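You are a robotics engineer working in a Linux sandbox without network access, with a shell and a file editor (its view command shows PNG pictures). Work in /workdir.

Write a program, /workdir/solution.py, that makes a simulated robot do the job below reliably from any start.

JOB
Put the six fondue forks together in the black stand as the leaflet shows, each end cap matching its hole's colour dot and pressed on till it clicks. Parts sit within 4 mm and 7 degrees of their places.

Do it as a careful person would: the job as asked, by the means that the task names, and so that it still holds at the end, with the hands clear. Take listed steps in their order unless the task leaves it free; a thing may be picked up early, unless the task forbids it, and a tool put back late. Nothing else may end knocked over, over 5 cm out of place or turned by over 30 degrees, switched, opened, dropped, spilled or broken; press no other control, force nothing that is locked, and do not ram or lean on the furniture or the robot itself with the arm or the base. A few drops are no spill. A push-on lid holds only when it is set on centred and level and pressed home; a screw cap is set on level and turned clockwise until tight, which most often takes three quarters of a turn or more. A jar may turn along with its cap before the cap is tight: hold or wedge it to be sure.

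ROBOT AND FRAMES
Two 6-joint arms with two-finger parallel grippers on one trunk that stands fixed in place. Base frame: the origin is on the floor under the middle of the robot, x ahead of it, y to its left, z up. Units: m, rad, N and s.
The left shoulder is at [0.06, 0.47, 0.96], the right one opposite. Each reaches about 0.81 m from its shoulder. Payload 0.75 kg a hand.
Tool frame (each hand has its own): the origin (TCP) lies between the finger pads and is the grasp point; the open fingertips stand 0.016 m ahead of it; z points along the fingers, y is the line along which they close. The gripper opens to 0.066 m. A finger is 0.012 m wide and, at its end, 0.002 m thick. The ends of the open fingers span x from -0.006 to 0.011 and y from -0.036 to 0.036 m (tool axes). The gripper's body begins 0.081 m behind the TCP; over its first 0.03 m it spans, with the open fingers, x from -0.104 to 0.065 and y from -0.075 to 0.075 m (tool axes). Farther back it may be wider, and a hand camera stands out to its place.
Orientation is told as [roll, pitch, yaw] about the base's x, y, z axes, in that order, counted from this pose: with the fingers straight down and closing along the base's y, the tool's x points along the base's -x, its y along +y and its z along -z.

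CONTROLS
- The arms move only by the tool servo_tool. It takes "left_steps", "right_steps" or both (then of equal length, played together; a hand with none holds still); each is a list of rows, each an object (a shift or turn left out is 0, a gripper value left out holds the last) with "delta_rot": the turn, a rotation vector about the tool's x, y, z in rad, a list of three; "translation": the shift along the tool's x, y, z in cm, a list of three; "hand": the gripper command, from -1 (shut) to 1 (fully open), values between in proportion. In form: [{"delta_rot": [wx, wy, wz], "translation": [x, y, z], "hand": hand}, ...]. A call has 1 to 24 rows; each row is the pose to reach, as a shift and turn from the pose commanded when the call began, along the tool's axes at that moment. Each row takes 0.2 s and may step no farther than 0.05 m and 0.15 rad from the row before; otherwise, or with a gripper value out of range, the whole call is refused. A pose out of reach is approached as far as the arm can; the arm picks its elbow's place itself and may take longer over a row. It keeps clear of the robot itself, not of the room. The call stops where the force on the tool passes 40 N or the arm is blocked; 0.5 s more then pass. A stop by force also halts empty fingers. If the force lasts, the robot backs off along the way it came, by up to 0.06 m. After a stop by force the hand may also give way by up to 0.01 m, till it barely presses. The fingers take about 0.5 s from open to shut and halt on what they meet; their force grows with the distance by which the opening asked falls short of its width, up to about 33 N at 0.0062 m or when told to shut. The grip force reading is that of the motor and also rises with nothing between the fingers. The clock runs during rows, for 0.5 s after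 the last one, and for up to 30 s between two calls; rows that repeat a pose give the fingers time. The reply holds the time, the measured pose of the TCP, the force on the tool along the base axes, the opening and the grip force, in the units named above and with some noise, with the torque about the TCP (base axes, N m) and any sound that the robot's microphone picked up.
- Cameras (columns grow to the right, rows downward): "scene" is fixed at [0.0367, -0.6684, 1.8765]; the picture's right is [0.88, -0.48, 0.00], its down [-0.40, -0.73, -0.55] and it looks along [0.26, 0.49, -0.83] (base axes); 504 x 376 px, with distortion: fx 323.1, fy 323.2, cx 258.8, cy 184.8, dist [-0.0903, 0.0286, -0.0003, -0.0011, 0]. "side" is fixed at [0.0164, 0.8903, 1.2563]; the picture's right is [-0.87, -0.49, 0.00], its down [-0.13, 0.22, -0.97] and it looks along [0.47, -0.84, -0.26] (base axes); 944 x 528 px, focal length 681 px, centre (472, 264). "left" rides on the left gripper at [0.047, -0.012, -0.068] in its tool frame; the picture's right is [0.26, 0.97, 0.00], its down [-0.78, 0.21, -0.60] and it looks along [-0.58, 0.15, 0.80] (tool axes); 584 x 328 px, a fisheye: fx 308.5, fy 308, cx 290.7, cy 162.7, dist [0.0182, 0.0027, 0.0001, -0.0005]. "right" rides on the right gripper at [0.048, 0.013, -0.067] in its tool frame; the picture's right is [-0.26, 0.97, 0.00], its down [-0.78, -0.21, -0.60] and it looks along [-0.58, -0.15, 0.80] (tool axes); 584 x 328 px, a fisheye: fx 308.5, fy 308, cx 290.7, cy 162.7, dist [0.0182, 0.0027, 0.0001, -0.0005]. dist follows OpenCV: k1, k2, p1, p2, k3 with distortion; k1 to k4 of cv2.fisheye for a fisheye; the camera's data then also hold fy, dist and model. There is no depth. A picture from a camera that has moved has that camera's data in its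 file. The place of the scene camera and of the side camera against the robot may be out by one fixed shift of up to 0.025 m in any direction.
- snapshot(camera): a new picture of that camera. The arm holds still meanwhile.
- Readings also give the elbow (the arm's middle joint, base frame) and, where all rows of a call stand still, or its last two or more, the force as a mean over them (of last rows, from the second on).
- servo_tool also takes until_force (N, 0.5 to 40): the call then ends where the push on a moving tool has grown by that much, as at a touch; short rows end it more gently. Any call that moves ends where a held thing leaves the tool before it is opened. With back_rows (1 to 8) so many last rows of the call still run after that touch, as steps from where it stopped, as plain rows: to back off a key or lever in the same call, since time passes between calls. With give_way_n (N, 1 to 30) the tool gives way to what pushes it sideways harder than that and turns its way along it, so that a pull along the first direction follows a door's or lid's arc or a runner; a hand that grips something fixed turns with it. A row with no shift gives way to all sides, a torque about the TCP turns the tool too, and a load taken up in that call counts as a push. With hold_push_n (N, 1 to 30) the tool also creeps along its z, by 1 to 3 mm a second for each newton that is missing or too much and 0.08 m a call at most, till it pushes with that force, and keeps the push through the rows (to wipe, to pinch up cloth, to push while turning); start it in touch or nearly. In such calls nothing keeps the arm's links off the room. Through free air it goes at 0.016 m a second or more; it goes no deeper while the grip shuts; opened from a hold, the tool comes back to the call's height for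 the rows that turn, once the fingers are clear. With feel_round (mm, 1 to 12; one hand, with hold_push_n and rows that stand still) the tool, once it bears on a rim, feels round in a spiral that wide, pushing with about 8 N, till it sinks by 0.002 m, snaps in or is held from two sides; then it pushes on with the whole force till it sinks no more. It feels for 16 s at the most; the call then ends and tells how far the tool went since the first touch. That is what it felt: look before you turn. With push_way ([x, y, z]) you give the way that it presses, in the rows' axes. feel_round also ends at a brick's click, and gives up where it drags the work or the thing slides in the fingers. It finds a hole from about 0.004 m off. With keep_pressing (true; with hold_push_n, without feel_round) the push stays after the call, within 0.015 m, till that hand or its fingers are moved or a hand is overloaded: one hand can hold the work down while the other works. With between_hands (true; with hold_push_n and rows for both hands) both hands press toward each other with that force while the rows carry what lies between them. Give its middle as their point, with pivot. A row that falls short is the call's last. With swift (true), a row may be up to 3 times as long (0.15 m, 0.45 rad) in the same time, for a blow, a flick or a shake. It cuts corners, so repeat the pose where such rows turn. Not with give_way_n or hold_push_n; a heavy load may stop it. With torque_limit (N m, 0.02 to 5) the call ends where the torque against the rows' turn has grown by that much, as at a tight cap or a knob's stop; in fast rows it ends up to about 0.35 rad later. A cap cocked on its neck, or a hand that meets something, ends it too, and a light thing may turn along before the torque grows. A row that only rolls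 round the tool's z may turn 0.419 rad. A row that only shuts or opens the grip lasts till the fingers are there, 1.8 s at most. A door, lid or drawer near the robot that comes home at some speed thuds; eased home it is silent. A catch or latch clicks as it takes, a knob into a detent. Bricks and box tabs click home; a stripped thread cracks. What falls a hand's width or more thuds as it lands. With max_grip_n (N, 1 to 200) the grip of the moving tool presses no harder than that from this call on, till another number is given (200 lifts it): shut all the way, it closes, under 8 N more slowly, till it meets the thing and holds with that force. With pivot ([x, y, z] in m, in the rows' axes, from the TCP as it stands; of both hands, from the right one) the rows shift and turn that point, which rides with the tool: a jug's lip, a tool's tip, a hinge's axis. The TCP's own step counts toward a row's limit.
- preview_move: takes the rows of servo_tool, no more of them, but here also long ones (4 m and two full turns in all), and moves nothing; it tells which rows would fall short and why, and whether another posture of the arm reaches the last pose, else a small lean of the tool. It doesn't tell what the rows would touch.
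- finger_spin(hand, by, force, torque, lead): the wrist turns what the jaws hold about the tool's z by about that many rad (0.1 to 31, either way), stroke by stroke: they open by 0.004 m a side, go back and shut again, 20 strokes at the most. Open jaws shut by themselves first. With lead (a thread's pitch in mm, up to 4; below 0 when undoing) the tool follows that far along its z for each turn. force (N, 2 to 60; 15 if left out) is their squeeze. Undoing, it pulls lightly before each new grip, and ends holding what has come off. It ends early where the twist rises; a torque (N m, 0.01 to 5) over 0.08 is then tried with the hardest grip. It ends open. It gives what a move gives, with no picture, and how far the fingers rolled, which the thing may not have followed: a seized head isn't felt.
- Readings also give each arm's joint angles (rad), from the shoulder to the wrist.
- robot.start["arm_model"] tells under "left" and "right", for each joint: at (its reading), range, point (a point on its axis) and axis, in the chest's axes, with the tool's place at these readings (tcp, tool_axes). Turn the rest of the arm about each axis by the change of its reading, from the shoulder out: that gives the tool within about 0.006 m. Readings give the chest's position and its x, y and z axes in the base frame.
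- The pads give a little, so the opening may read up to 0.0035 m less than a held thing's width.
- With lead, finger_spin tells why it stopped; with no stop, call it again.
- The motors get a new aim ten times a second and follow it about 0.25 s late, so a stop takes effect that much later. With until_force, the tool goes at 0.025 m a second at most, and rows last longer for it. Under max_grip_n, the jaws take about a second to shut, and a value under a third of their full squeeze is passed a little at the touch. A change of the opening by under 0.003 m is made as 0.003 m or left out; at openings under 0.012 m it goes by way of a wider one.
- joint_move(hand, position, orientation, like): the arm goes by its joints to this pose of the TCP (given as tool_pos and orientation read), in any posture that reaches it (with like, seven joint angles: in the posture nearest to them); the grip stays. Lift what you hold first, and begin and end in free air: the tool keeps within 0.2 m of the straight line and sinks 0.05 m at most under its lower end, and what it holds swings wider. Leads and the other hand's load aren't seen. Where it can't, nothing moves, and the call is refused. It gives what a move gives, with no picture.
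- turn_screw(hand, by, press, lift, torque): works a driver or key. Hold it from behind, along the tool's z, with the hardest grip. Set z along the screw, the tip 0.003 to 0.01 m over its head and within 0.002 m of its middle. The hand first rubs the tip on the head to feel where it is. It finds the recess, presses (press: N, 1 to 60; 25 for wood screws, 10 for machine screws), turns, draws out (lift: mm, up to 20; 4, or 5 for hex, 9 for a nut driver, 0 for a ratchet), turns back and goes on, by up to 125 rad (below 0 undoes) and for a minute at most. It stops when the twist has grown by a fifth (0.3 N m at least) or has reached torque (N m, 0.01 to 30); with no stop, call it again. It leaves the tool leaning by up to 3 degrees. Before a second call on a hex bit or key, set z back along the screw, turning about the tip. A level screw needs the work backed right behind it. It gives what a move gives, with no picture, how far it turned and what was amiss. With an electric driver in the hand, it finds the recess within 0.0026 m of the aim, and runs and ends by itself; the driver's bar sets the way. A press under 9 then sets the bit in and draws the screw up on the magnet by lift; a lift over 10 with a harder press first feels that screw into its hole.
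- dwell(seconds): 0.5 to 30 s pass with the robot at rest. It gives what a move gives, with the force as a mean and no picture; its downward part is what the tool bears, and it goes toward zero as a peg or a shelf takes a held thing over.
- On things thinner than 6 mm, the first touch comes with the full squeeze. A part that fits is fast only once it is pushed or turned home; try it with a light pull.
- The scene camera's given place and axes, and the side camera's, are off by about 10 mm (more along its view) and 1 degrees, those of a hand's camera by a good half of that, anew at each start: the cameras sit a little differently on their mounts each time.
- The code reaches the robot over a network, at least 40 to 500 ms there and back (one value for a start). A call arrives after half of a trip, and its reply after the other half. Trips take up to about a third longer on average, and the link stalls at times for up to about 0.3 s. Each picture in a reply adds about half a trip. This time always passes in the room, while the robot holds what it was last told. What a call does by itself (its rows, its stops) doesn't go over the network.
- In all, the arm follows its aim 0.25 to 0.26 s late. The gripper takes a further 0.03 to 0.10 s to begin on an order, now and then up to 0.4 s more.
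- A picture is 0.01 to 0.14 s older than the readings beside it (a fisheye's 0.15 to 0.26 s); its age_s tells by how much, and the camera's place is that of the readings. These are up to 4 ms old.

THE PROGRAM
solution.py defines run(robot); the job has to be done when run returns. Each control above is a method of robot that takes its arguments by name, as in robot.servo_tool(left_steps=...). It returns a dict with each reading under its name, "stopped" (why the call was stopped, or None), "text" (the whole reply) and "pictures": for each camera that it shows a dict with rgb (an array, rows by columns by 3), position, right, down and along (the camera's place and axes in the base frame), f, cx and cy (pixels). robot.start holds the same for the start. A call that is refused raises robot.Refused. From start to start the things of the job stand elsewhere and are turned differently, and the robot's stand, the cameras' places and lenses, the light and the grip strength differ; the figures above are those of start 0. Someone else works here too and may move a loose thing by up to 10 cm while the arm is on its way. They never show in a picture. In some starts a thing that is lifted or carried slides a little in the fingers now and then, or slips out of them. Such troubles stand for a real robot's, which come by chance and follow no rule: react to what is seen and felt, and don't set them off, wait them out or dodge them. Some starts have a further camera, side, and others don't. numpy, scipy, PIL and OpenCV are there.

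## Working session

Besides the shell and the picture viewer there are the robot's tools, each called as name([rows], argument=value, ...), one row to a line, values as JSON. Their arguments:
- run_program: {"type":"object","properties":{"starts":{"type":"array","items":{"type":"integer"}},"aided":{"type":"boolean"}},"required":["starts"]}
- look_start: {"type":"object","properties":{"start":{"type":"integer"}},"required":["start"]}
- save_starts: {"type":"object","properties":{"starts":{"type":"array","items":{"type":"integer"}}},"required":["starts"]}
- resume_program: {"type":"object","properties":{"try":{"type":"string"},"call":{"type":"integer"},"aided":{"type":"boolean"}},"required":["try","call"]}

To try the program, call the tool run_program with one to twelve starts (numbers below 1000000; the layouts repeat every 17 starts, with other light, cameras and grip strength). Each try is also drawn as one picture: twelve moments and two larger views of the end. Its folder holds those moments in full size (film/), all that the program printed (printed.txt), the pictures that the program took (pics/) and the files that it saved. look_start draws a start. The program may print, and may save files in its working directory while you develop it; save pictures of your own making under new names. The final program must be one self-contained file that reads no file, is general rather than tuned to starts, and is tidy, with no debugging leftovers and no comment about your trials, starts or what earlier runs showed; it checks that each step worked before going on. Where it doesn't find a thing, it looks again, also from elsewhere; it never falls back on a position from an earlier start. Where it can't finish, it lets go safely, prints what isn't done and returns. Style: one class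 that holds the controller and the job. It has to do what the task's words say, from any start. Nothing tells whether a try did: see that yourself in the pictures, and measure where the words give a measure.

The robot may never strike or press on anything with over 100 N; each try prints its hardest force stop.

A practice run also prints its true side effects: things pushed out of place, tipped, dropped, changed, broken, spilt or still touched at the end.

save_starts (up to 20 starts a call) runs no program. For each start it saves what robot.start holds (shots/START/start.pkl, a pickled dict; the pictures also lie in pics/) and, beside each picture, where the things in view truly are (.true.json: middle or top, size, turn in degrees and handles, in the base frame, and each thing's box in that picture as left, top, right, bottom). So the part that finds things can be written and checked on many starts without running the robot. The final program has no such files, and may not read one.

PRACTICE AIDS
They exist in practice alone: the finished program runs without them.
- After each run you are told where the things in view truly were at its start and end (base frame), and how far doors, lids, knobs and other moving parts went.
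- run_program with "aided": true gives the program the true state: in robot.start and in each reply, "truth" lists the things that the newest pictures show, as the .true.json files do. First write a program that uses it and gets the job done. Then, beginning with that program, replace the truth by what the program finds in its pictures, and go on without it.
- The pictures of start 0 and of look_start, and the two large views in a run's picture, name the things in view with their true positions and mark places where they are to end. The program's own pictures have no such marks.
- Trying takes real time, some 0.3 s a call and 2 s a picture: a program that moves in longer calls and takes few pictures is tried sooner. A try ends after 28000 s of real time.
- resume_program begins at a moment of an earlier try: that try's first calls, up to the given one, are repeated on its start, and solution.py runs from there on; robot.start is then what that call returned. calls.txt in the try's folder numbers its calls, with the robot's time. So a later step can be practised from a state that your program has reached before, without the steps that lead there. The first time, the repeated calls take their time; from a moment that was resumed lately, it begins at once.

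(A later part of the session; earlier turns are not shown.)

```bash
cd /workdir; cat src/c_vision.py
```

```text
# ---------------------------------------------------------------- pictures

def read_view(name, picture):
    """A fisheye picture with its lens and its edges."""
    tone = cv2.GaussianBlur(np.sqrt(picture["rgb"].astype(np.float32) + 4) * 16, (0, 0), 0.6)
    return Record(name=name, rgb=picture["rgb"], fields={}, own_hand=[], other_hand=[],
                  focal=np.array([picture["f"], picture["fy"]]), bend=np.r_[1, picture["dist"]],
                  centre=np.array([picture["cx"], picture["cy"]]),
                  size=np.array(tone.shape[1::-1]), free=np.ones(tone.shape[:2], np.uint8),
                  slopes=[cv2.Sobel(tone, cv2.CV_32F, *way) / 8 for way in ((1, 0), (0, 1))])


def project(view, points):
    local = (points - place(view.pose)) @ view.pose[:3, :3]
    aside = np.hypot(local[..., 0], local[..., 1]) + 1e-12
    angle = np.arctan2(aside, local[..., 2])
    radius = angle * np.polyval(view.bend[::-1], np.minimum(angle, 1.5) ** 2)
    return view.centre + view.focal * local[..., :2] * (radius / aside)[..., None]


def sample(image, pixels):
    """Picture values at a two-dimensional array of pixel places; zero outside."""
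    return cv2.remap(image, np.clip(pixels, -9, 9999).astype(np.float32), None, cv2.INTER_LINEAR)


def edge_field(view, blur):
    """Edge strength and doubled edge angle as one vector, so that clutter averages out."""
    if blur not in view.fields:
        gx, gy = view.slopes
        strength = np.sqrt((gx * gx + gy * gy).sum(2)) + 1e-3
        field = np.dstack([(gx * gx - gy * gy).sum(2), (2 * gx * gy).sum(2)])
        field *= (view.free / (strength * np.hypot(strength, 7)))[..., None]
        view.fields[blur] = cv2.GaussianBlur(field, (0, 0), blur) * max(1, blur ** 0.7)
    return view.fields[blur]


def edge_score(view, pixels, normals, blur):
    """From -1 to 1: whether an edge with the given normal runs through each pixel."""
    field = sample(edge_field(view, blur), pixels)
    x, y = normals[..., 0], normals[..., 1]
    return field[..., 0] * (x * x - y * y) + field[..., 1] * (2 * x * y)


def hidden(blockers, eye, points):
    """Which points the blockers hide from the eye."""
    result = np.zeros(len(points), bool)
    points = points + 1.2 * MM * unit(eye - points)
    for blocker in blockers:
        back = inv(blocker.pose)
        start, end = carry(back, points), carry(back, eye)
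        for planes in blocker.shape.hulls:
            depth = start @ planes[:, :3].T + planes[:, 3] + 0.1 * MM
            rate = (end - start) @ planes[:, :3].T + 1e-12
            enter = np.where(rate < 0, -depth / rate, 0).max(1)
            leave = np.where(rate > 0, -depth / rate, 1).min(1)
            result |= np.maximum(enter, 0) < np.minimum(leave, 1)
    return result


def outline_from(outline, pose, eye):
    """An outline's points and directions at one or many poses, and which face the eye."""
    point, tangent, face_a, face_b, radius, taper = np.split(outline, (3, 6, 9, 12, 13), 1)
    eye = carry(inv(pose), eye)[..., None, :]
    x, y, z = np.split(eye, 3, -1)
    reach = np.hypot(x, y) + 1e-9
    cosine = np.clip((abs(radius) - taper * (z - point[:, 2:])) / reach, -1, 1)
    radial = (cosine * (x * X + y * Y) + np.sign(radius) * np.sqrt(1 - cosine ** 2) * (x * Y - y * X)) / reach
    point, tangent = point + abs(radius) * radial, tangent - taper * radial
    ray = unit(eye - point)
    facing = np.where(face_a.any(1), np.maximum((ray * face_a).sum(-1), (ray * face_b).sum(-1)) > 0.08,
                      abs(cosine[..., 0]) < 0.95)
    return carry(pose, point), tangent @ np.swapaxes(pose[..., :3, :3], -1, -2), facing


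def pixel_normals(view, points, tangents):
    pixels = project(view, points)
    return pixels, unit(project(view, points + 1e-4 * tangents) - pixels)[..., ::-1] * (1, -1)


def trace(view, things, blockers, margin=-3):
    """The outline points of the things that a view should show."""
    outlines = [outline_from(thing.shape.outline, thing.pose, place(view.pose)) for thing in things]
    points, tangents, shown = (np.concatenate(column) for column in zip(*outlines))
    owners = np.repeat(np.arange(len(things)), [len(outline[0]) for outline in outlines])
    pixels, normals = pixel_normals(view, points, tangents)
    shown &= ((pixels > -margin) & (pixels < view.size - 1 + margin)).all(1)
    shown[shown] = ~hidden(blockers + view.other_hand, place(view.pose), points[shown])
    if margin < 0:
        shown[shown] = ~hidden(view.own_hand, ZERO, carry(inv(view.pose), points[shown]))
    return Record(points=points[shown], pixels=pixels[shown], normals=normals[shown],
                  owners=owners[shown])


def slopes_across(view, seen, steps):
    """How steeply the picture changes at some steps along each traced point's normal."""
    pixels = seen.pixels[:, None] + seen.normals[:, None] * steps[:, None]
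    return norm(sum(sample(image, pixels) * seen.normals[:, axis, None, None]
                    for axis, image in enumerate(view.slopes)), axis=2)


def nearest_edges(view, seen, window):
    """How far along its normal an edge lies from each traced point, and whether one does."""
    steps = np.arange(-window - 1, window + 1.01, 0.25)
    slope = slopes_across(view, seen, steps)
    peaks = slope * (slope >= np.roll(slope, 1, 1)) * (slope > np.roll(slope, -1, 1))
    peaks *= abs(steps) <= window
    best = (np.minimum(peaks, 25) * np.exp(-0.5 * (steps / (0.6 * window)) ** 2)).argmax(1)
    weight = np.exp(-0.5 * ((steps - steps[best, None]) / 0.8) ** 2) * slope ** 3
    return (weight @ steps) / (weight.sum(1) + 1e-9), peaks[np.arange(len(best)), best] > 3.5


def freedom(members, origin, shift, turn):
    """Lets views or things move as one about a pose; shift (mm) and turn (degrees) are
    the expected sizes of that motion along and about the pose's axes."""
    sigma = np.r_[np.broadcast_to(shift, 3) * MM, np.broadcast_to(turn, 3) * DEG]
    return Record(members=members, origin=origin.copy(), sigma=sigma, used=np.zeros(6))


def sliding(things, shift, turn=0):
    """The freedom of things that stand on a level top."""
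    return freedom(things, frame(place(things[0].pose)), (shift, shift, 0), (0, 0, turn))


def pixel_shifts(view, things, seen, freedoms):
    """How the traced pixels move with each of the freedoms' motions (n x 2 x 6 freedoms)."""
    rates = np.stack([project(view, seen.points + 1e-5 * axis) - seen.pixels
                      for axis in (X, Y, Z)], -1) / 1e-5
    columns = []
    for free in freedoms:
        sign = np.array([thing in free.members for thing in things], float)[seen.owners]
        sign -= view in free.members
        if not sign.any():
            columns.append(np.zeros(rates.shape[:2] + (6,)))
            continue
        spin = np.cross((seen.points - place(free.origin))[:, None], rates)
        axes = free.origin[:3, :3]
        columns.append(np.dstack([rates @ axes, spin @ axes]) * free.sigma * sign[:, None, None])
    return np.dstack(columns)


def displace(freedoms, amounts):
    for free, amount in zip(freedoms, amounts.reshape(-1, 6)):
        motion = free.origin @ frame(*np.split(amount * free.sigma, 2)) @ inv(free.origin)
        free.used = free.used + amount
        for member in free.members:
            member.pose = motion @ member.pose


def search(views, things, freedoms, blockers, rng, draws=1500):
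    """Moves the freedoms to where the outlines meet most edges, from far off."""
    traces = [(view, trace(view, things, blockers, 30)) for view in views]
    traces = [(view, seen, pixel_shifts(view, things, seen, freedoms))
              for view, seen in traces if len(seen.points)]
    if not traces:
        return
    rates = np.vstack([np.einsum("ni,nik->nk", seen.normals, shifts) for _, seen, shifts in traces])
    stiffness = rates.T @ rates / len(rates)
    size = len(stiffness)
    pool = rng.normal(size=(draws, size)) * np.minimum(np.arange(draws), 1)[:, None]
    widest = np.clip(np.sqrt(np.trace(stiffness)) / 4, 1.5, 6)
    for blur in [blur for blur in (6, 6, 3, 3, 3, 1.5, 1.5, 1.5) if blur <= widest] + [0.7, 0.7]:
        score = -0.004 * (pool ** 2).sum(1)
        for view, seen, shifts in traces:
            pixels = seen.pixels + (pool @ shifts.reshape(-1, size).T).reshape(len(pool), -1, 2)
            score += edge_score(view, pixels, seen.normals, blur).sum(1) / len(rates)
        best = pool[np.argsort(-score)[:20]]
        step = np.linalg.cholesky(inv(stiffness / (0.8 * blur) ** 2 + 4 * np.eye(size)))
        pool = np.vstack([best, np.repeat(best, 25, 0) + rng.normal(size=(500, size)) @ step.T])
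    displace(freedoms, best[0])


def fit(views, things, freedoms, blockers, windows=(3, 2, 1.5)):
    """Moves the freedoms till the outlines lie on the nearest edges; gives the covariance."""
    total = np.concatenate([free.used for free in freedoms])
    information = np.eye(len(total))
    for window in windows:
        rates, misses = [np.zeros((0, len(total)))], [[]]
        for view in views:
            seen = trace(view, things, blockers)
            if len(seen.points):
                miss, found = nearest_edges(view, seen, window)
                shifts = pixel_shifts(view, things, seen, freedoms)
                rates.append(np.einsum("ni,nik->nk", seen.normals, shifts)[found])
                misses.append(miss[found])
        rates, misses, step = np.vstack(rates), np.concatenate(misses), 0 * total
        for scale in (window, window / 2, window / 3):
            weighted = rates.T / (1 + ((misses - rates @ step) / scale) ** 2)
            information = weighted @ rates + np.eye(len(total))
            step = np.linalg.solve(information, weighted @ misses - total)
        displace(freedoms, step)
        total += step
    sigma = np.concatenate([free.sigma for free in freedoms])
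    return inv(information) * np.outer(sigma, sigma)


def agreement(views, things, blockers, least=12, crisp=False):
    """Mean edge score along the things' outlines; low where too little of them shows.
    With crisp, edges as soft as a shadow's count less."""
    total = count = 0
    for view in views:
        seen = trace(view, things, blockers)
        if len(seen.points):
            score = edge_score(view, seen.pixels[None], seen.normals, 0.7)[0]
            if crisp:
                slope = slopes_across(view, seen, np.array([-3, -1, 0, 1, 3]))
                softness = np.minimum(slope[:, 0], slope[:, 4]) / (slope[:, 1:4].max(1) + 1e-3)
                score *= np.clip(1.4 - 2 * softness, 0, 1)
            total, count = total + score.sum(), count + len(score)
    return total / max(least, count)


def lies_free(views, part, blockers):
    """The share of a rod's length with the same colour on both sides of it. Mere edges have none."""
    flank = part.shape.outline[part.shape.outline[:, 12] > 0]
    axis, alike = carry(part.pose, flank[:, :3]), [False]
    for view in views:
        eye = place(view.pose)
        aside = unit(np.cross(axis - eye, part.pose[:3, 2])) * (flank[:, 12:13] + 6 * MM)
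        pixels = project(view, np.array([axis + aside, axis - aside]))
        shown = sample(view.free, pixels).all(0) & ~hidden(blockers, eye, axis)
        left, right = np.log(sample(view.rgb, pixels) + 25.0)
        alike += list(abs(left - right).max(1)[shown] < 0.25)
    return np.mean(alike)


def sweep(views, form, poses, blur):
    """How well the views show a shape at each of many poses."""
    outline = form.outline[::max(1, len(form.outline) // 45) | 1]
    scores = []
    for some in np.array_split(poses.reshape(-1, 4, 4), poses.size // 16000 + 1):
        total, count = np.zeros(len(some)), np.full(len(some), float(len(outline)))
        for view in views:
            probes = project(view, carry(some, outline[::len(outline) // 3, :3]))
            near = np.flatnonzero(sample(view.free, probes).any(1))
            if len(near):
                points, tangents, facing = outline_from(outline, some[near], place(view.pose))
                pixels, normals = pixel_normals(view, points, tangents)
                total[near] += (edge_score(view, pixels, normals, blur) * facing).sum(1)
                count[near] += (sample(view.free, pixels) * facing).sum(1)
        scores.append(total / count)
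    return np.concatenate(scores).reshape(poses.shape[:-2])


def in_sight(view, points, blockers):
    """Which points a view shows."""
    framed = sample(view.free, project(view, points)[None])[0] > 0
    return framed & ~hidden(blockers + view.other_hand, place(view.pose), points)


def tint(views, points, blockers):
    """The colour round some points as two contrasts and a brightness; None if no view shows them."""
    colours = []
    for view in views:
        shown = in_sight(view, points, blockers)
        if shown.mean() > 0.45:
            colours.append(np.median(sample(view.rgb, project(view, points[shown])[None])[0], 0))
    if not colours:
        return None
    red, green, blue = np.median(colours, 0)
    level = max(red, green, blue) + 25
    return np.array([(red - green) / level, ((red + green) / 2 - blue) / level, 0.3 * np.log(level)])


def level_grid(centre, reach, step):
    """Level points in a square round a centre."""
    steps = np.arange(-reach, reach + step / 2, step)
    return centre + steps[:, None, None] * X + steps[:, None] * Y


def counter_grid(step, height=COUNTER_TOP):
    """Level points over the part of the counter that the arms reach."""
    x, y = np.meshgrid(np.arange(0.24, 0.68, step), np.arange(-0.56, 0.56, step), indexing="ij")
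    return np.dstack([x, y, np.full(x.shape, height)])


def peaks(score, count, width):
    """Indices of the highest local maxima of a score map."""
    score = score.astype(np.float32)
    tops = np.argwhere(score >= cv2.dilate(score, np.ones((width, width), np.uint8)))
    return [tuple(top) for top in tops[np.argsort(-score[tuple(tops.T)])[:count]]]


def lattice(score, step, spots, weights, count=1, scales=(1,)):
    """Poses on the counter, facing the robot, at which weighted spots (mm) gather most score."""
    pad = int(0.25 / step)
    padded, (rows, columns) = np.pad(score.astype(np.float32), pad), score.shape
    best, best_yaw = np.full(score.shape, -np.inf), np.zeros(score.shape)
    for yaw, scale in product(np.arange(-135, -44, 1.5) * DEG, scales):
        cells = np.rint(carry(turned(Z, yaw), spots * MM * scale / step)[:, :2]).astype(int) + pad
        total = sum(weight * padded[i:i + rows, j:j + columns] for (i, j), weight in zip(cells, weights))
        best_yaw[total > best] = yaw
        best = np.maximum(best, total)
    grid = counter_grid(step)
    return [frame(grid[top], best_yaw[top] * Z) for top in peaks(best, count, 11)]


def dot_rows(view):
    """Likely poses of the stand: where a dark bar bears a row of light dots."""
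    step = 3 * MM
    grid = counter_grid(step, COUNTER_TOP + STAND_DOTS[0, 2] * MM)
    light = cv2.GaussianBlur(view.rgb.max(2), (0, 0), 1.5) / np.float32(np.median(view.rgb.max(2)[view.free > 0]))
    dark = sample(np.clip(2.2 - 2.5 * light, 0, 1) * view.free, project(view, grid))
    gaps = np.r_[STAND_DOTS - 21 * X, STAND_DOTS[-1:] + 21 * X]
    spots = np.r_[STAND_DOTS, gaps, gaps + 18 * Y]
    return lattice(dark, step, spots, [-1] * 6 + [0.7] * 7 + [0.4] * 7, 5, np.arange(0.86, 1.17, 0.04))
```

```bash
cd /workdir; cat src/d_motion.py src/e_looking.py
```

```text
# ---------------------------------------------------------------- the job

class ForkJob:
    """Controls both arms and assembles the forks. A step that fails raises RuntimeError."""

    def __init__(self, robot):
        self.robot = robot
        self.failures = (RuntimeError, robot.Refused)
        self.reading = robot.start
        self.rng = np.random.default_rng(0)
        self.serial = 0
        self.arms = {hand: self.new_arm(hand) for hand in HANDS}
        self.unexplored = self.new_thing("unexplored", UNEXPLORED, frame())
        self.things = [self.new_thing("kitchen", KITCHEN, frame()), self.unexplored]
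        self.stand = self.board = self.rack = self.dots = self.wood = None
        self.move = self.lost_at = self.rack_home = None
        self.clicked, self.unrest, self.searches = False, 0, 0
        self.forks = [[] for _ in STAND_HOLES]

    def new_name(self, kind):
        self.serial += 1
        return f"{kind} {self.serial}"

    def new_thing(self, kind, form, pose):
        return Record(name=self.new_name(kind), kind=kind, shape=form, pose=pose)

    def add(self, kind, form, pose):
        self.things.append(self.new_thing(kind, form, pose))
        return self.things[-1]

    def new_arm(self, hand):
        """offset: true less read joint angles; aim: the commanded joint angles;
        lead: how far the aim must be ahead to move each joint backward and forward."""
        picture = self.robot.start["pictures"][hand]
        axes = Rotation.from_matrix(np.c_[picture["right"], picture["down"], picture["along"]])
        pose = self.read_pose(hand)
        return Record(name=hand, offset=np.zeros(6), aim=joints_for(hand, pose), synced=False,
                      lead=np.outer((-1, 1), JOINT_FRICTION), held=None, in_hand=None, lens=None,
                      mount=inv(pose) @ frame(picture["position"], axes.as_rotvec()))

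    # ------------------------------------------------------------ readings

    def read_pose(self, hand):
        turn = Rotation.from_euler("xyz", self.reading[hand + "_orientation"])
        return frame(self.reading[hand + "_tool_pos"], turn.as_rotvec()) @ FINGERS_DOWN

    def joints(self, hand):
        return joints_for(hand, self.read_pose(hand)) + self.arms[hand].offset

    def tool(self, hand):
        return tool_pose(hand, self.joints(hand))

    def opening(self, hand):
        return self.reading[hand + "_gripper_width"]

    def take_reply(self, reply):
        self.reading = reply
        self.clicked |= any(sound in str(reply.get("heard")) for sound in ("snap", "click"))
        for hand, arm in self.arms.items():
            if arm.held:
                arm.held.pose = self.tool(hand) @ arm.in_hand
        if reply["stopped"]:
            for arm in self.arms.values():
                arm.synced = False
            raise RuntimeError(f"a move was stopped: {reply['stopped']}")

    # ------------------------------------------------------------ commands

    def aim_for(self, hand, joints, way):
        """The command that brings the soft joints to these angles, each moving in its way."""
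        arm = self.arms[hand]
        lead = arm.lead.mean(0) + way * (arm.lead[1] - arm.lead[0]) / 2
        return joints - arm.offset + sag(hand, joints) + lead

    def jump(self, hand, aim):
        """A short absolute move; it is finer than rows and makes the commanded pose known."""
        arm, pose = self.arms[hand], tool_pose(hand, aim)
        turn = Rotation.from_matrix((pose @ FINGERS_DOWN)[:3, :3])
        like = np.insert(aim * READING_SIGN[hand], 2, 0)
        try:
            reply = self.robot.joint_move(hand=hand, position=place(pose).tolist(), like=like.tolist(),
                                          orientation=turn.as_euler("xyz").tolist())
        except self.robot.Refused:
            return self.steer(hand, [aim], 0.01)
        arm.aim, arm.synced = aim, True
        self.take_reply(reply)

    def steer(self, hand, aims, pace, rest=0):
        """Rows through the aims, at most a pace (m) apart."""
        arm, path = self.arms[hand], []
        for start, end in zip([arm.aim] + list(aims), aims):
            poses = tool_pose(hand, np.linspace(start, end, 9))
            steps = np.array([twist(step) for step in inv(poses[:-1]) @ poses[1:]])
            longest = max(norm(steps[:, :3], axis=1).max(), 0.33 * norm(steps[:, 3:], axis=1).max())
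            path += list(np.linspace(start, end, int(8 * longest / pace) + 2)[1:])
        path += path[-1:] * rest
        for first in range(0, len(path), 24):
            some = np.array(path[first:first + 24])
            steps = map(twist, inv(tool_pose(hand, arm.aim)) @ tool_pose(hand, some))
            rows = [{"translation": (100 * step[:3]).tolist(), "delta_rot": step[3:].tolist()}
                    for step in steps]
            self.reading = self.robot.servo_tool(**{hand + "_steps": rows})
            arm.aim = joints_for(hand, self.read_pose(hand)) if self.reading["stopped"] else some[-1]
            self.take_reply(self.reading)

    def follow(self, hand, path, pace, rest=0):
        """Moves along true joint angles, with friction and sag allowed for."""
        if not self.arms[hand].synced:
            self.jump(hand, self.aim_for(hand, self.joints(hand), 0))
        aims = []
        for start, end in zip([self.joints(hand)] + list(path), path):
            way = np.tanh((end - start) / (0.02 * abs(end - start).max() + 1e-4))
            aims += [self.aim_for(hand, start + share * (end - start), way) for share in (0.25, 1)]
        self.steer(hand, aims, pace, rest)

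    def glide(self, hand, goal, pace):
        """Moves the tool along a straight line."""
        start = self.tool(hand)
        step = twist(inv(start) @ goal)
        shares = np.linspace(0, 1, int(norm(step[:3]) / 0.02) + 2)[1:, None]
        path = joints_for(hand, start @ frame(shares * step[:3], shares * step[3:]))
        self.follow(hand, path, pace, rest=1)

    def settle(self, hand, goal, point, tolerance):
        """Trims the joints till a point of the tool is within tolerance of its place at the goal.
        Height counts less than sideways offset."""
        arm, weight = self.arms[hand], np.array([1, 1, 0.4, 0.04, 0.04, 0.01])
        for _ in range(7):
            joints = self.joints(hand)
            tool = tool_pose(hand, joints)
            miss = weight * np.r_[carry(goal, point) - carry(tool, point), twist(goal @ inv(tool))[3:]]
            if norm(miss) < tolerance:
                break
            axes = [pose[:3, :3] @ axis for pose, (axis, _) in zip(links(hand, joints), CHAIN)]
            rates = np.c_[levers(hand, joints, carry(tool, point)), axes] * weight
            step = np.linalg.solve(rates @ rates.T + 0.015 ** 2 * np.eye(6), rates @ miss)
            way = np.sign(step) * (abs(step) * norm(rates, axis=1) > tolerance / 3)
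            self.jump(hand, self.aim_for(hand, joints + step * abs(way), way))
            short = np.clip(joints + step - self.joints(hand), -0.006, 0.006)
            arm.lead = np.clip(arm.lead + 0.6 * short * np.array([way < 0, way > 0]), -0.02, 0.02)

    def set_opening(self, hand, width):
        rows = [{"hand": 2 * width / FULL_OPENING - 1}] * 4
        self.take_reply(self.robot.servo_tool(**{hand + "_steps": rows}))

    # ------------------------------------------------------------ room to move

    def hand_things(self, hand, tool):
        """Both fingers, the gripper's body and the camera for a pose of the tool."""
        half = self.opening(hand) / 2
        fingers = [tool @ frame(side * half * Y) @ np.diag([1, side, 1, 1]) for side in (1, -1)]
        return [*(self.new_thing("finger", FINGER, pose) for pose in fingers),
                self.new_thing("gripper", GRIPPER, tool),
                self.new_thing("camera", CAMERA, tool @ self.arms[hand].mount)]

    def balls(self, hand, joints, opening, loaded=True):
        """Centres and radii of the balls that cover an arm and what it holds."""
        arm, poses = self.arms[hand], links(hand, joints)
        finger = FINGER_BALLS + np.r_[opening / 2 * Y, 0]
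        balls = np.r_[finger, finger * (1, -1, 1, 1), GRIPPER_BALLS]
        if arm.held and loaded:
            load = [(0, 0, z, radius) for _, _, middle, radius, _, half, _ in arm.held.shape.prisms
                    for z in np.arange(middle - half, middle + half, 8 * MM) + min(half, 4 * MM)]
            load = np.array(load)
            balls = np.r_[balls, np.c_[carry(arm.in_hand, load[:, :3]), load[:, 3]]]
        centres = [carry(poses[-1], balls[:, :3]), carry(poses[2], FOREARM_BALLS[:, :3])]
        return np.concatenate(centres, -2), np.r_[balls[:, 3], FOREARM_BALLS[:, 3]]

    def room(self, hand, joints, opening, ignore=(), other_at=(), loaded=True):
        """For rows of joint angles: the least distance of the arm from everything else,
        the other arm included at the given joint angles."""
        centres, radii = self.balls(hand, joints, opening, loaded)
        least = np.full(len(joints), 0.1)
        for thing in self.things:
            if thing not in ignore and thing is not self.arms[hand].held:
                least = np.minimum(least, (distance_to(thing, centres) - radii).min(1))
        for other_joints in other_at:
            others = self.balls(OTHER[hand], other_joints, self.opening(OTHER[hand]))
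            for centre, radius in list(zip(*others))[::2]:
                gap = norm(centres - centre, axis=2) - radii - radius
                least = np.minimum(least, gap.min(1) - 0.015)
        return least

    def joint_margin(self, hand, joints):
        """How far (rad) the joints keep from their limits and from a stretched arm or wrist."""
        read = joints - self.arms[hand].offset
        return np.minimum(read - JOINT_LOW, JOINT_HIGH - read).min(-1)

    def route(self, hand, goal, attempts=250):
        """Joint angles to pass on a clear way to the goal, or None. Chains of random steps
        grow from both ends till two of them can be joined; the room asked for grows with
        the distance from the ends, and shrinks as attempts fail."""
        start, arm, rng = self.joints(hand), self.arms[hand], self.rng
        ends = place(tool_pose(hand, np.array([start, goal])))

        def room(joints):
            return self.room(hand, joints, self.opening(hand), other_at=[self.joints(OTHER[hand])])

        def clear(a, b, care=1.0):
            path = np.linspace(a, b, int(abs(b - a).max() / 0.025) + 3)
            apart = norm(place(tool_pose(hand, path))[:, None] - ends, axis=2)
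            wanted = np.minimum((slacks + 0.25 * care ** 2 * apart).min(1), 0.02 * care)
            return (room(path[::5]) > wanted[::5]).all() and (room(path) > wanted).all()

        def aside(joints):
            spread, tool = rng.uniform(0.2, 1.6), tool_pose(hand, joints)
            shift = rng.normal(size=3) * 0.05 + (-0.02, 0, 0.06) - 0.04 * tool[:3, 2]
            moved = joints_for(hand, frame(spread * shift) @ tool)
            if rng.random() < 0.5:
                moved[3:] = joints[3:] + spread * rng.normal(size=3) * 0.1
            return np.clip(moved, JOINT_LOW + arm.offset + 0.05, JOINT_HIGH + arm.offset)

        slacks = room(np.array([start, goal])) - 2 * MM
        if clear(start, goal):
            return [goal]
        chains = [[start]], [[goal]]
        for attempt in range(2 * attempts):
            own, others = chains[attempt % 2], chains[1 - attempt % 2]
            chain, care = own[rng.integers(len(own)) * (rng.random() < 0.6)], max(0.4, 1 - attempt / 300)
            via = aside(chain[-1])
            if clear(chain[-1], via, care):
                own.append(chain + [via])
                for partner in others[:1] + others[1:][-2:]:
                    if clear(via, partner[-1], care):
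                        path = own[-1] + partner[::-1]
                        return (path[::-1] if attempt % 2 else path)[1:]
        return None

    def travel(self, hand, goal, path=None):
        """Moves through free air to true joint angles."""
        path = path or self.route(hand, goal)
        if path is None:
            raise RuntimeError(f"the {hand} arm finds no clear way")
        self.follow(hand, path, 0.025 if self.arms[hand].held else 0.04)
        if norm(place(self.tool(hand)) - place(tool_pose(hand, goal))) > 10 * MM:
            self.jump(hand, self.aim_for(hand, goal, 0))

    def park(self, hand):
        goal = joints_for(hand, frame((0.27, SHOULDER[hand][1], 1.27), 145 * DEG * Y))
        if abs(self.joints(hand) - goal).max() > 0.1:
            self.travel(hand, goal)

    # ------------------------------------------------------------ looking

    def snap(self, hand):
        """A picture from a hand at rest, placed by the calibrated joint readings."""
        self.take_reply(self.robot.dwell(seconds=1.0))
        arm = self.arms[hand]
        view = read_view(self.new_name("view"), self.robot.snapshot(camera=hand)["pictures"][hand])
        view.hand, view.read = hand, self.joints(hand) - arm.offset
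        if arm.lens is None:
            self.calibrate_mount(view)
        view.pose = self.tool(hand) @ arm.mount
        view.own_hand = self.hand_things(hand, inv(arm.mount))
        view.other_hand = self.hand_things(OTHER[hand], self.tool(OTHER[hand]))
        self.mask_fingers(view)
        if self.opening(hand) > 0.06:
            arm.lens = Record(focal=view.focal, bend=view.bend, centre=view.centre, pose=arm.mount,
                              free=cv2.erode(view.free, np.ones((25, 25), np.uint8), borderValue=0))
        return view

    def calibrate_mount(self, view):
        """Finds where the camera sits on its hand from the fingers in its picture."""
        arm, fingers = self.arms[view.hand], self.hand_things(view.hand, frame())[:2]
        tries = []
        for _ in range(3):
            view.pose = arm.mount
            for shift, turn in ((5, 0.6), (1.5, 0.3)):
                search([view], fingers, [freedom([view], view.pose, shift, turn)], [], self.rng, 5000)
            fit([view], fingers, [freedom([view], view.pose, 3, 0.4)], [])
            tries.append((agreement([view], fingers, []), view.pose))
        arm.mount = max(tries, key=lambda pair: pair[0])[1]

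    @staticmethod
    def mask_fingers(view):
        """Marks the pixels that the hand's own fingers cover."""
        pixels = np.dstack(np.meshgrid(*(np.arange(0, size, 4) for size in view.size))) + 1.5
        plane = (pixels.reshape(-1, 2) - view.centre) / view.focal
        angle = norm(plane, axis=1, keepdims=True)
        rays = np.c_[unit(plane) * np.sin(angle), np.cos(angle)]
        covered = hidden(view.own_hand, ZERO, 0.2 * rays)
        covered = cv2.dilate(covered.reshape(pixels.shape[:2]).astype(np.uint8), np.ones((2, 2), np.uint8))
        view.free = 1 - cv2.resize(covered, tuple(view.size), interpolation=cv2.INTER_NEAREST)
        view.fields.clear()

    def look(self, hand, targets, distances, prefer, other_at=(), ignore=()):
        """Moves a hand to the most preferred pose that shows all targets, and takes a picture.
        prefer rates rows of joint angles and camera places."""
        arm, rng, count = self.arms[hand], self.rng, 12000
        targets, other_at = np.atleast_2d(targets), [self.joints(OTHER[hand]), *other_at]
        yaw, tilt, roll = rng.uniform((-100, -5, -60), (100, 100, 60), (count, 3)).T * DEG
        tools = turned(Z, yaw) @ turned(Y, np.pi / 2 + tilt) @ turned(Z, roll)
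        rays = unit(rng.uniform((-0.35, -0.45, 1), (0.35, 0.25, 1), (count, 3)))
        aimed = carry(arm.mount, rays * rng.uniform(*distances, (count, 1)))
        tools = frame(targets.mean(0)) @ tools @ frame(-aimed)
        joints = joints_for(hand, tools)
        shown = sample(arm.lens.free, project(arm.lens, carry(inv(tools), targets))).all(1)
        usable = shown & (self.joint_margin(hand, joints) > 0.08)
        if not usable.any():
            return None
        joints, eyes = joints[usable], place(tools[usable] @ arm.mount)
        order = np.argsort(-prefer(joints, eyes))
        blockers = [thing for thing in self.things if thing not in ignore]
        blockers += self.hand_things(OTHER[hand], self.tool(OTHER[hand]))
        failures = 0
        for some in np.array_split(order, len(order) // 100 + 1):
            for index in some[self.room(hand, joints[some], FULL_OPENING, other_at=other_at) > 0.02]:
                if failures < 6 and not hidden(blockers, eyes[index], targets).any():
                    path = self.route(hand, joints[index], 25)
                    if path:
                        self.travel(hand, joints[index], path)
                        if self.opening(hand) < 0.06:
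                            self.set_opening(hand, FULL_OPENING)
                        return self.snap(hand)
                    failures += 1
        return None

    # ------------------------------------------------------------ calibration

    def register(self, view, shift, turn, steps=(0,)):
        """Measures a view's pose against the stand; gives whether the stand shows clearly.
        The row of holes repeats, so the pose may be tried some steps along it as well."""
        guess, tries = view.pose, []
        for step in steps:
            view.pose = frame(step * PITCH * MM * self.stand.pose[:3, 0]) @ guess
            for share in (1, 0.25):
                search([view], self.landmarks(), [freedom([view], view.pose, share * shift, share * turn)],
                       self.things, self.rng)
            self.refine(view)
            tries.append((view.quality, view.pose))
        view.pose = max(tries, key=lambda pair: pair[0])[1]
        return self.refine(view)

    def landmarks(self):
        return [thing for thing in self.things if thing.kind in ("stand", "board", "rack", "handle")]

    def refine(self, view):
        spread = fit([view], self.landmarks(), [freedom([view], view.pose, 10, 2)], self.things)
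        floor = np.diag(np.repeat([0.5 * MM, 0.06 * DEG], 3) ** 2)
        view.weight = np.linalg.cholesky(inv(spread + floor)).T
        view.to_stand = inv(view.pose) @ self.stand.pose
        view.quality = agreement([view], self.landmarks(), self.things, 200)
        return view.quality > 0.3

    def calibrate(self, views):
        """Fits the joint offsets of both arms and the stand's pose to registered views."""
        def stand_pose(values):
            return frame((*values[12:14], COUNTER_TOP), values[14] * Z)

        def cameras(values, hand):
            reads = np.array([view.read for view in views if view.hand == hand]).reshape(-1, 6)
            offset = values[:12].reshape(2, 6)[HANDS.index(hand)]
            return tool_pose(hand, reads + offset) @ self.arms[hand].mount

        def misses(values):
            poses = inv(stand_pose(values)) @ np.concatenate([cameras(values, hand) for hand in HANDS])
            return np.concatenate([view.weight @ twist(view.to_stand @ pose) for view, pose in zip(views, poses)]
                                  + [values[:12] / (2.5 * DEG)])

        views = sorted(views, key=lambda view: view.hand)
        start = np.r_[self.arms["left"].offset, self.arms["right"].offset, twist(self.stand.pose)[[0, 1, 5]]]
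        values = least_squares(misses, start, loss="soft_l1", f_scale=2, x_scale=0.01).x
        self.arms["left"].offset, self.arms["right"].offset = values[:12].reshape(2, 6)
        motion = stand_pose(values) @ inv(self.stand.pose)
        for thing in self.things[2:]:
            thing.pose = motion @ thing.pose
        for view in views:
            view.pose = self.stand.pose @ inv(view.to_stand)

    def find_stand(self, hand):
        """Looks over the counter from above till the stand shows; gives that view."""
        spots = [np.array([0.5, y, 1.02]) for y in (0.03, 0.18, -0.12, 0.33, -0.27)]
        if self.stand:
            spots.insert(0, carry(self.stand.pose, 0.12 * Z))
        else:
            self.stand = self.add("stand", STAND, frame())
        for spot in spots:
            view = self.overlook(hand, spot, (0.3, 0.42))
            if view:
                known, guess, best = self.stand.pose, view.pose, None
                for self.stand.pose in dot_rows(view):
                    view.pose = guess
                    if self.register(view, 12, 2, (-1, 0, 1)) and (best is None or view.quality > best.quality):
                        best = Record(**vars(view))
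                self.stand.pose = guess @ best.to_stand if best else known
                if best:
                    return best
        raise RuntimeError("the stand was not found")

    def stand_views(self, hand, views, count, distances):
        """Adds views of the stand from postures unlike the earlier ones, calibrating with each."""
        def unlike(joints, eyes):
            earlier = np.array([view.read for view in views if view.hand == hand])
            apart = norm((joints[:, None] - earlier) * (2, 2, 1.5, 1, 1, 0.7), axis=2).min(1)
            rays = unit(eyes - targets.mean(0)) @ self.stand.pose[:3, :3]
            return apart - 5 * np.maximum(0, 0.45 + rays[:, 1]) - 5 * np.maximum(0, 0.2 - rays[:, 2])

        for _ in range(count):
            targets = carry(self.stand.pose, np.r_[STAND_DOTS[[0, 2, 3, 5]] + 2 * Z, [60 * Z]] * MM)
            view = self.look(hand, targets, distances, unlike)
            rough = sum(earlier.hand == hand for earlier in views) < 3
            if view and self.register(view, *((12, 2.5, (-1, 0, 1)) if rough else (5, 0.8))):
                views.append(view)
                self.calibrate(views)
```

```bash
cd /workdir; cat src/f_survey.py
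```

```text
    # ------------------------------------------------------------ finding things

    def overlook(self, hand, spot, distances, toward=(-0.6, 0, 0.8)):
        """A view of the counter round a spot, as nearly as may be from the given side."""
        def steep(joints, eyes):
            return unit(eyes - spot) @ toward - 0.02 * abs(joints - self.joints(hand)).max(1)

        patch = spot + distances[0] * np.array([-0.2 * X, 0.2 * X, -0.25 * Y, 0.25 * Y])
        return self.look(hand, patch, distances, steep, ignore=self.things)

    def find_holder(self, views, name, form, kind, spots):
        """Finds a holder by the pattern of the parts on it, and adds them all."""
        step = 4 * MM
        grid = counter_grid(step, COUNTER_TOP + spots[0, 2] * MM)
        score = sweep(views, PARTS[kind].shape, frame(grid), 1.5)
        tries = []
        for pose in lattice(score, step, spots, np.ones(len(spots)), 3):
            group = [self.new_thing(name, form, pose)]
            group += [self.new_thing(kind, PARTS[kind].shape, pose @ frame(spot * MM)) for spot in spots]
            search(views, group, [sliding(group, 4, 2)], self.things + group, self.rng, 500)
            fit(views, group, [sliding(group, 4, 2)], self.things + group)
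            tries.append((agreement(views, group, self.things + group, 300), group))
        quality, group = max(tries, key=lambda pair: pair[0])
        if quality < 0.2:
            return None
        self.things += group
        return group[0]

    def find_leaflet(self, views):
        """Finds the leaning leaflet, which the arms must keep clear of."""
        grid = counter_grid(10 * MM)[:32].reshape(-1, 1, 3)
        poses = (frame(grid, np.outer(np.arange(-115, -60, 6) * DEG, Z)) @ turned(X, LEAFLET_LEAN)).reshape(-1, 4, 4)
        tries = []
        for index in np.argsort(-sweep(views, LEAFLET, poses, 3))[:8]:
            leaflet = self.new_thing("leaflet", LEAFLET, poses[index])
            search(views, [leaflet], [sliding([leaflet], 8, 4)], self.things, self.rng, 300)
            tries.append((agreement(views, [leaflet], self.things, 100), leaflet))
        quality, leaflet = max(tries, key=lambda pair: pair[0])
        if quality < 0.25:
            return None
        self.things.append(leaflet)
        return leaflet

    def find_juicer(self, views):
        """Finds the glass juicer close behind the work, with its board, by the lime on it."""
        grid, votes = level_grid(np.array([0.65, -0.2, COUNTER_TOP + LIME_HEIGHT]), 0.25, 5 * MM), 0
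        for view in views:
            red, green, blue = np.moveaxis(sample(view.rgb, project(view, grid)).astype(float), 2, 0)
            votes = votes + ((green > 1.8 * blue + 10) & (green > 0.85 * red))
        votes = cv2.GaussianBlur(votes.astype(np.float32), (0, 0), 3)
        if votes.max() > 2:
            self.add("juicer", JUICER, frame(grid[peaks(votes, 1, 3)[0]] - LIME_HEIGHT * Z))

    def adjust(self, views):
        """Fits views and things to one another, then calibrates the arms on the result."""
        for view in views:
            if view.quality < 0.5:
                arm = self.arms[view.hand]
                view.pose = tool_pose(view.hand, view.read + arm.offset) @ arm.mount
                self.register(view, 10, 2, (-1, 0, 1))
        views = [view for view in views if view.quality > 0.4]
        groups = [[holder] + self.loose(kind) for holder, kind in ((self.board, "handle"), (self.rack, "stem"))]
        freedoms = [freedom([view], view.pose, 4, 0.6) for view in views]
        freedoms += [sliding(group, 4, 1) for group in groups]
        fit(views, [self.stand] + sum(groups, []), freedoms, self.things)
        self.calibrate([view for view in views if self.refine(view)])

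    def survey(self):
        """Calibrates both arms and finds the stand, the holders with their parts and the leaflet."""
        views, wide, leaflet = [], [], None
        for hand in HANDS:
            self.park(hand)
            self.snap(hand)
        for hand in HANDS:
            views.append(self.find_stand(hand))
            self.calibrate(views)
            self.stand_views(hand, views, 3, (0.28, 0.42))
            self.park(hand)
        for x, ys in ((0.4, (0.3, 0.08)), (0.46, (0.38, 0.18)), (0.35, (0.22, 0))):
            for hand in HANDS:
                side = np.sign(SHOULDER[hand][1])
                spots = [np.array([x, side * y, 0.97]) for y in ys]
                wide += filter(None, [self.overlook(hand, spot, (0.33, 0.42)) for spot in spots])
                self.park(hand)
            for view in wide:
                guess = view.pose
                if not self.register(view, 4, 0.6):
                    view.pose = guess
            self.board = self.board or self.find_holder(views + wide, "board", BOARD, "handle", BOARD_SPOTS)
            self.rack = self.rack or self.find_holder(views + wide, "rack", RACK, "stem", RACK_HOLES)
            leaflet = leaflet or self.find_leaflet(views[::2] + wide)
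            if self.board and self.rack and leaflet:
                break
        if not (self.board and self.rack):
            raise RuntimeError("the stems and handles were not found")
        self.unexplored.shape = CAP_LEVEL
        views += [view for view in wide if self.register(view, 3, 0.5)]
        self.adjust(views)
        for hand in HANDS:
            self.stand_views(hand, views, 3, (0.2, 0.3))
            self.park(hand)
        self.adjust(views)
        self.find_juicer(views)
        dots = [tint(views, carry(self.stand.pose, ring(dot - Y, 3, Y).outline[:, :3]), self.things)
                for dot in STAND_FRONT_DOTS]
        wood = self.colour_of(views, self.loose("handle")[2])
        if any(colour is None for colour in dots + [wood]):
            raise RuntimeError("the colours were not seen")
        self.dots, self.wood = np.array(dots), wood
        return views

    # ------------------------------------------------------------ finding loose parts

    def loose(self, kind):
        placed = sum(self.forks, [])
        return [thing for thing in self.things if thing.kind == kind and thing not in placed]

    def open_holes(self, kind):
        """The holes whose fork takes a part of this kind next."""
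        return [hole for hole, fork in enumerate(self.forks) if len(fork) == list(PARTS).index(kind)]

    def missing(self, kind):
        return len(self.open_holes(kind)) - len(self.loose(kind))

    def ground(self, points):
        """The points moved onto the top beneath them, and their room from the things there."""
        points = points * (1, 1, 0) + COUNTER_TOP * Z
        for holder in (self.board, self.stand):
            _, _, middle, _, _, half, _ = holder.shape.prisms[0]
            points[distance_to(holder, points + 5 * MM * Z) < 0, 2] = COUNTER_TOP + middle + half
        others = [thing for thing in self.things if thing not in (self.board, self.unexplored)]
        return points, np.min([distance_to(thing, points + 20 * MM * Z) for thing in others], 0)

    @staticmethod
    def resting(part, shift):
        """The freedom of a part at rest."""
        if is_lying(part):
            return freedom([part], frame(middle_of(part)), (shift, shift, 1.5), (2, 2, 8))
        return sliding([part], shift, 0 if part.kind in PARTS else 3)

    def detect(self, view, kind, grid, count):
        """Poses over a level grid at which a view may show a part at rest: for each of
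        the likeliest places, the best of each group of stances."""
        form, ways, step = PARTS[kind].shape, stances(kind), norm(grid[0, 1] - grid[0, 0])
        grid, room = self.ground(grid)
        near = (room > 2 * MM) & (norm(grid - place(view.pose), axis=2) < 0.5)
        near &= sample(view.free, project(view, grid)) > 0
        score, poses = np.zeros(near.shape), []
        for way in ways[::2] if near.any() else ():
            score[near] = np.maximum(score[near], sweep([view], form, frame(grid[near]) @ way, 2))
        for top in peaks(score, count, 5):
            if near[top]:
                close = frame(self.ground(level_grid(grid[top], 1.2 * step, 0.4 * step))[0].reshape(-1, 1, 3)) @ ways
                scores = sweep([view], form, close, 1)
                groups = [[0], *np.array_split(np.arange(1, len(ways)), 4)]
                best = [group[scores[:, group].max(0).argmax()] for group in groups]
                poses += [close[scores[:, way].argmax(), way] for way in best
                          if way == 0 or scores[:, way].max() > 0.7 * scores.max()]
        return poses

    def identify(self, views, kind, poses):
        """The parts that the views bear out among likely poses, the clearest first."""
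        spec, kept = PARTS[kind], []
        parts = [self.new_thing(kind, spec.shape, pose) for pose in poses]
        for part in parts:
            free = self.resting(part, 2)
            search(views, [part], [free], self.things, self.rng, 200)
            fit(views, [part], [free], self.things)
            part.quality = agreement(views, [part], self.things + [part],
                                     least=0.5 * len(spec.shape.outline), crisp=kind == "cap")
            part.quality -= 0.03 * is_lying(part)
            if kind == "stem" and is_lying(part):
                part.quality = min(part.quality, 0.6 * lies_free(views, part, self.things))
        axis = np.outer(spec.middle + np.linspace(-0.8, 0.8, 21) * (spec.middle - spec.end), Z)
        for part in sorted(parts, key=lambda part: -part.quality):
            others = kept + [thing for thing in self.things if thing.kind == kind]
            if part.quality > 0.35 and all(distance_to(other, carry(part.pose, axis)).min() > 3 * MM
                                           for other in others):
                kept.append(part)
        return kept

    def colour_of(self, views, part):
        others = [thing for thing in self.things if thing is not part]
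        return tint(views, carry(part.pose, PARTS[part.kind].swatch * MM), others)

    def hole_for(self, views, cap):
        """The hole whose dot has a cap's colour, or None."""
        colour = self.colour_of(views, cap)
        if colour is None:
            return None
        unlike = norm(self.dots - colour, axis=1)
        return int(unlike.argmin()) if unlike.min() < 0.3 else None

    def is_wanted(self, views, part):
        """Whether a part is one of those missing; a cap is marked with its hole."""
        if part.kind == "cap":
            part.hole = self.hole_for(views, part)
            return part.hole in set(self.open_holes("cap")) - {cap.hole for cap in self.loose("cap")}
        if part.kind == "handle":
            colour = self.colour_of(views, part)
            if colour is None or norm(colour - self.wood) > 0.25:
                return False
        return self.missing(part.kind) > 0

    def inspect(self, spot, distances, worth=None):
        """A registered view of a spot by the hand that can take it; worth rates the places
        that it should show as well."""
        for hand in sorted(HANDS, key=lambda hand: norm(spot - SHOULDER[hand])):
            def rate(joints, eyes):
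                value = -abs(unit(eyes - spot)[:, 2] - 0.75)
                if worth:
                    lens = self.arms[hand].lens
                    local = carry(inv(tool_pose(hand, joints)), np.array(worth))
                    value += (sample(lens.free, project(lens, local)) * (norm(local, axis=2) < 0.36)).mean(1) * 2
                return value

            self.park(OTHER[hand])
            view = self.look(hand, spot, distances, rate)
            if view:
                guess = view.pose
                if not self.register(view, 3, 0.5):
                    view.pose = guess
                return view
        return None

    def confirm(self, part):
        """Takes a close look at a doubtful part; gives the part as it is found there, or None."""
        middle = middle_of(part)
        view = self.inspect(middle + 9 * MM * Z, (0.13, 0.22) if part.kind == "cap" else (0.18, 0.28))
        if view:
            poses = [part.pose] + self.detect(view, part.kind, level_grid(middle, 24 * MM, 2 * MM), 4)
            for found in self.identify([view], part.kind, poses):
                if found.quality > 0.45 and self.is_wanted([view], found):
                    return found
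        return None

    def find_parts(self, kind):
        """Looks, each time where least has been seen, till no part of this kind is missing."""
        centre = self.lost_at if self.lost_at is not None else carry(self.stand.pose, -0.14 * Y)
        cells, room = (grid.reshape(-1, *grid.shape[2:]) for grid in self.ground(counter_grid(15 * MM)))
        cells += 12 * MM * Z
        unseen = np.exp(-(norm((cells - centre)[:, :2], axis=1) / 0.22) ** 2) * (room > 10 * MM)
        seats = {hole: self.seat(kind, hole) for hole in self.open_holes(kind)}
        places = list(seats.values()) + [self.rack.pose @ frame(hole * MM) for hole in RACK_HOLES if kind == "stem"]
        views, doubted = [], []
        self.unexplored.shape = CAP_LEVEL
        self.searches += 1
        for turn in range(14):
            spot = centre + 20 * MM * Z if turn == 0 else cells[unseen.argmax()]
            worth = cells[self.rng.choice(len(cells), 120, p=unseen / unseen.sum())]
            view = self.inspect(spot, (0.2, 0.32), list(worth))
            unseen[norm(cells - spot, axis=1) < 0.04] *= 0.2
            if not view:
                continue
            views.append(view)
            unseen[in_sight(view, cells, self.things) & (norm(cells - place(view.pose), axis=1) < 0.4)] *= 0.08
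            for part in self.identify(views, kind, places + self.detect(view, kind, counter_grid(5 * MM), 12)):
                if not self.is_wanted(views, part):
                    continue
                if part.quality < 0.58 or is_lying(part) or self.unrest:
                    if sum(norm(middle_of(part) - earlier) < 10 * MM for earlier in doubted) > 1:
                        continue
                    doubted.append(middle_of(part))
                    part = self.confirm(part)
                if part:
                    self.keep(part, seats)
            if not self.missing(kind):
                self.lost_at, self.searches = None, 0
                return
        raise RuntimeError(f"a {kind} was not found")

    def keep(self, part, seats):
        """Adds a found part to the known things, and to its fork if it sits in one."""
        self.things.append(part)
        for hole, seat in seats.items():
            if norm(place(part.pose) - place(seat)) < 6 * MM and getattr(part, "hole", hole) == hole:
                self.forks[hole].append(part)

    def unseat(self, part):
        """Takes a part off its fork's list; gives whether it was on one."""
        forks = [fork for fork in self.forks if part in fork]
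        for fork in forks:
            fork.remove(part)
        return bool(forks)

    def lose(self, part):
        """Forgets a part that is not where it was thought to be."""
        self.unseat(part)
        self.things.remove(part)
        self.lost_at, self.searches = middle_of(part), 0
```

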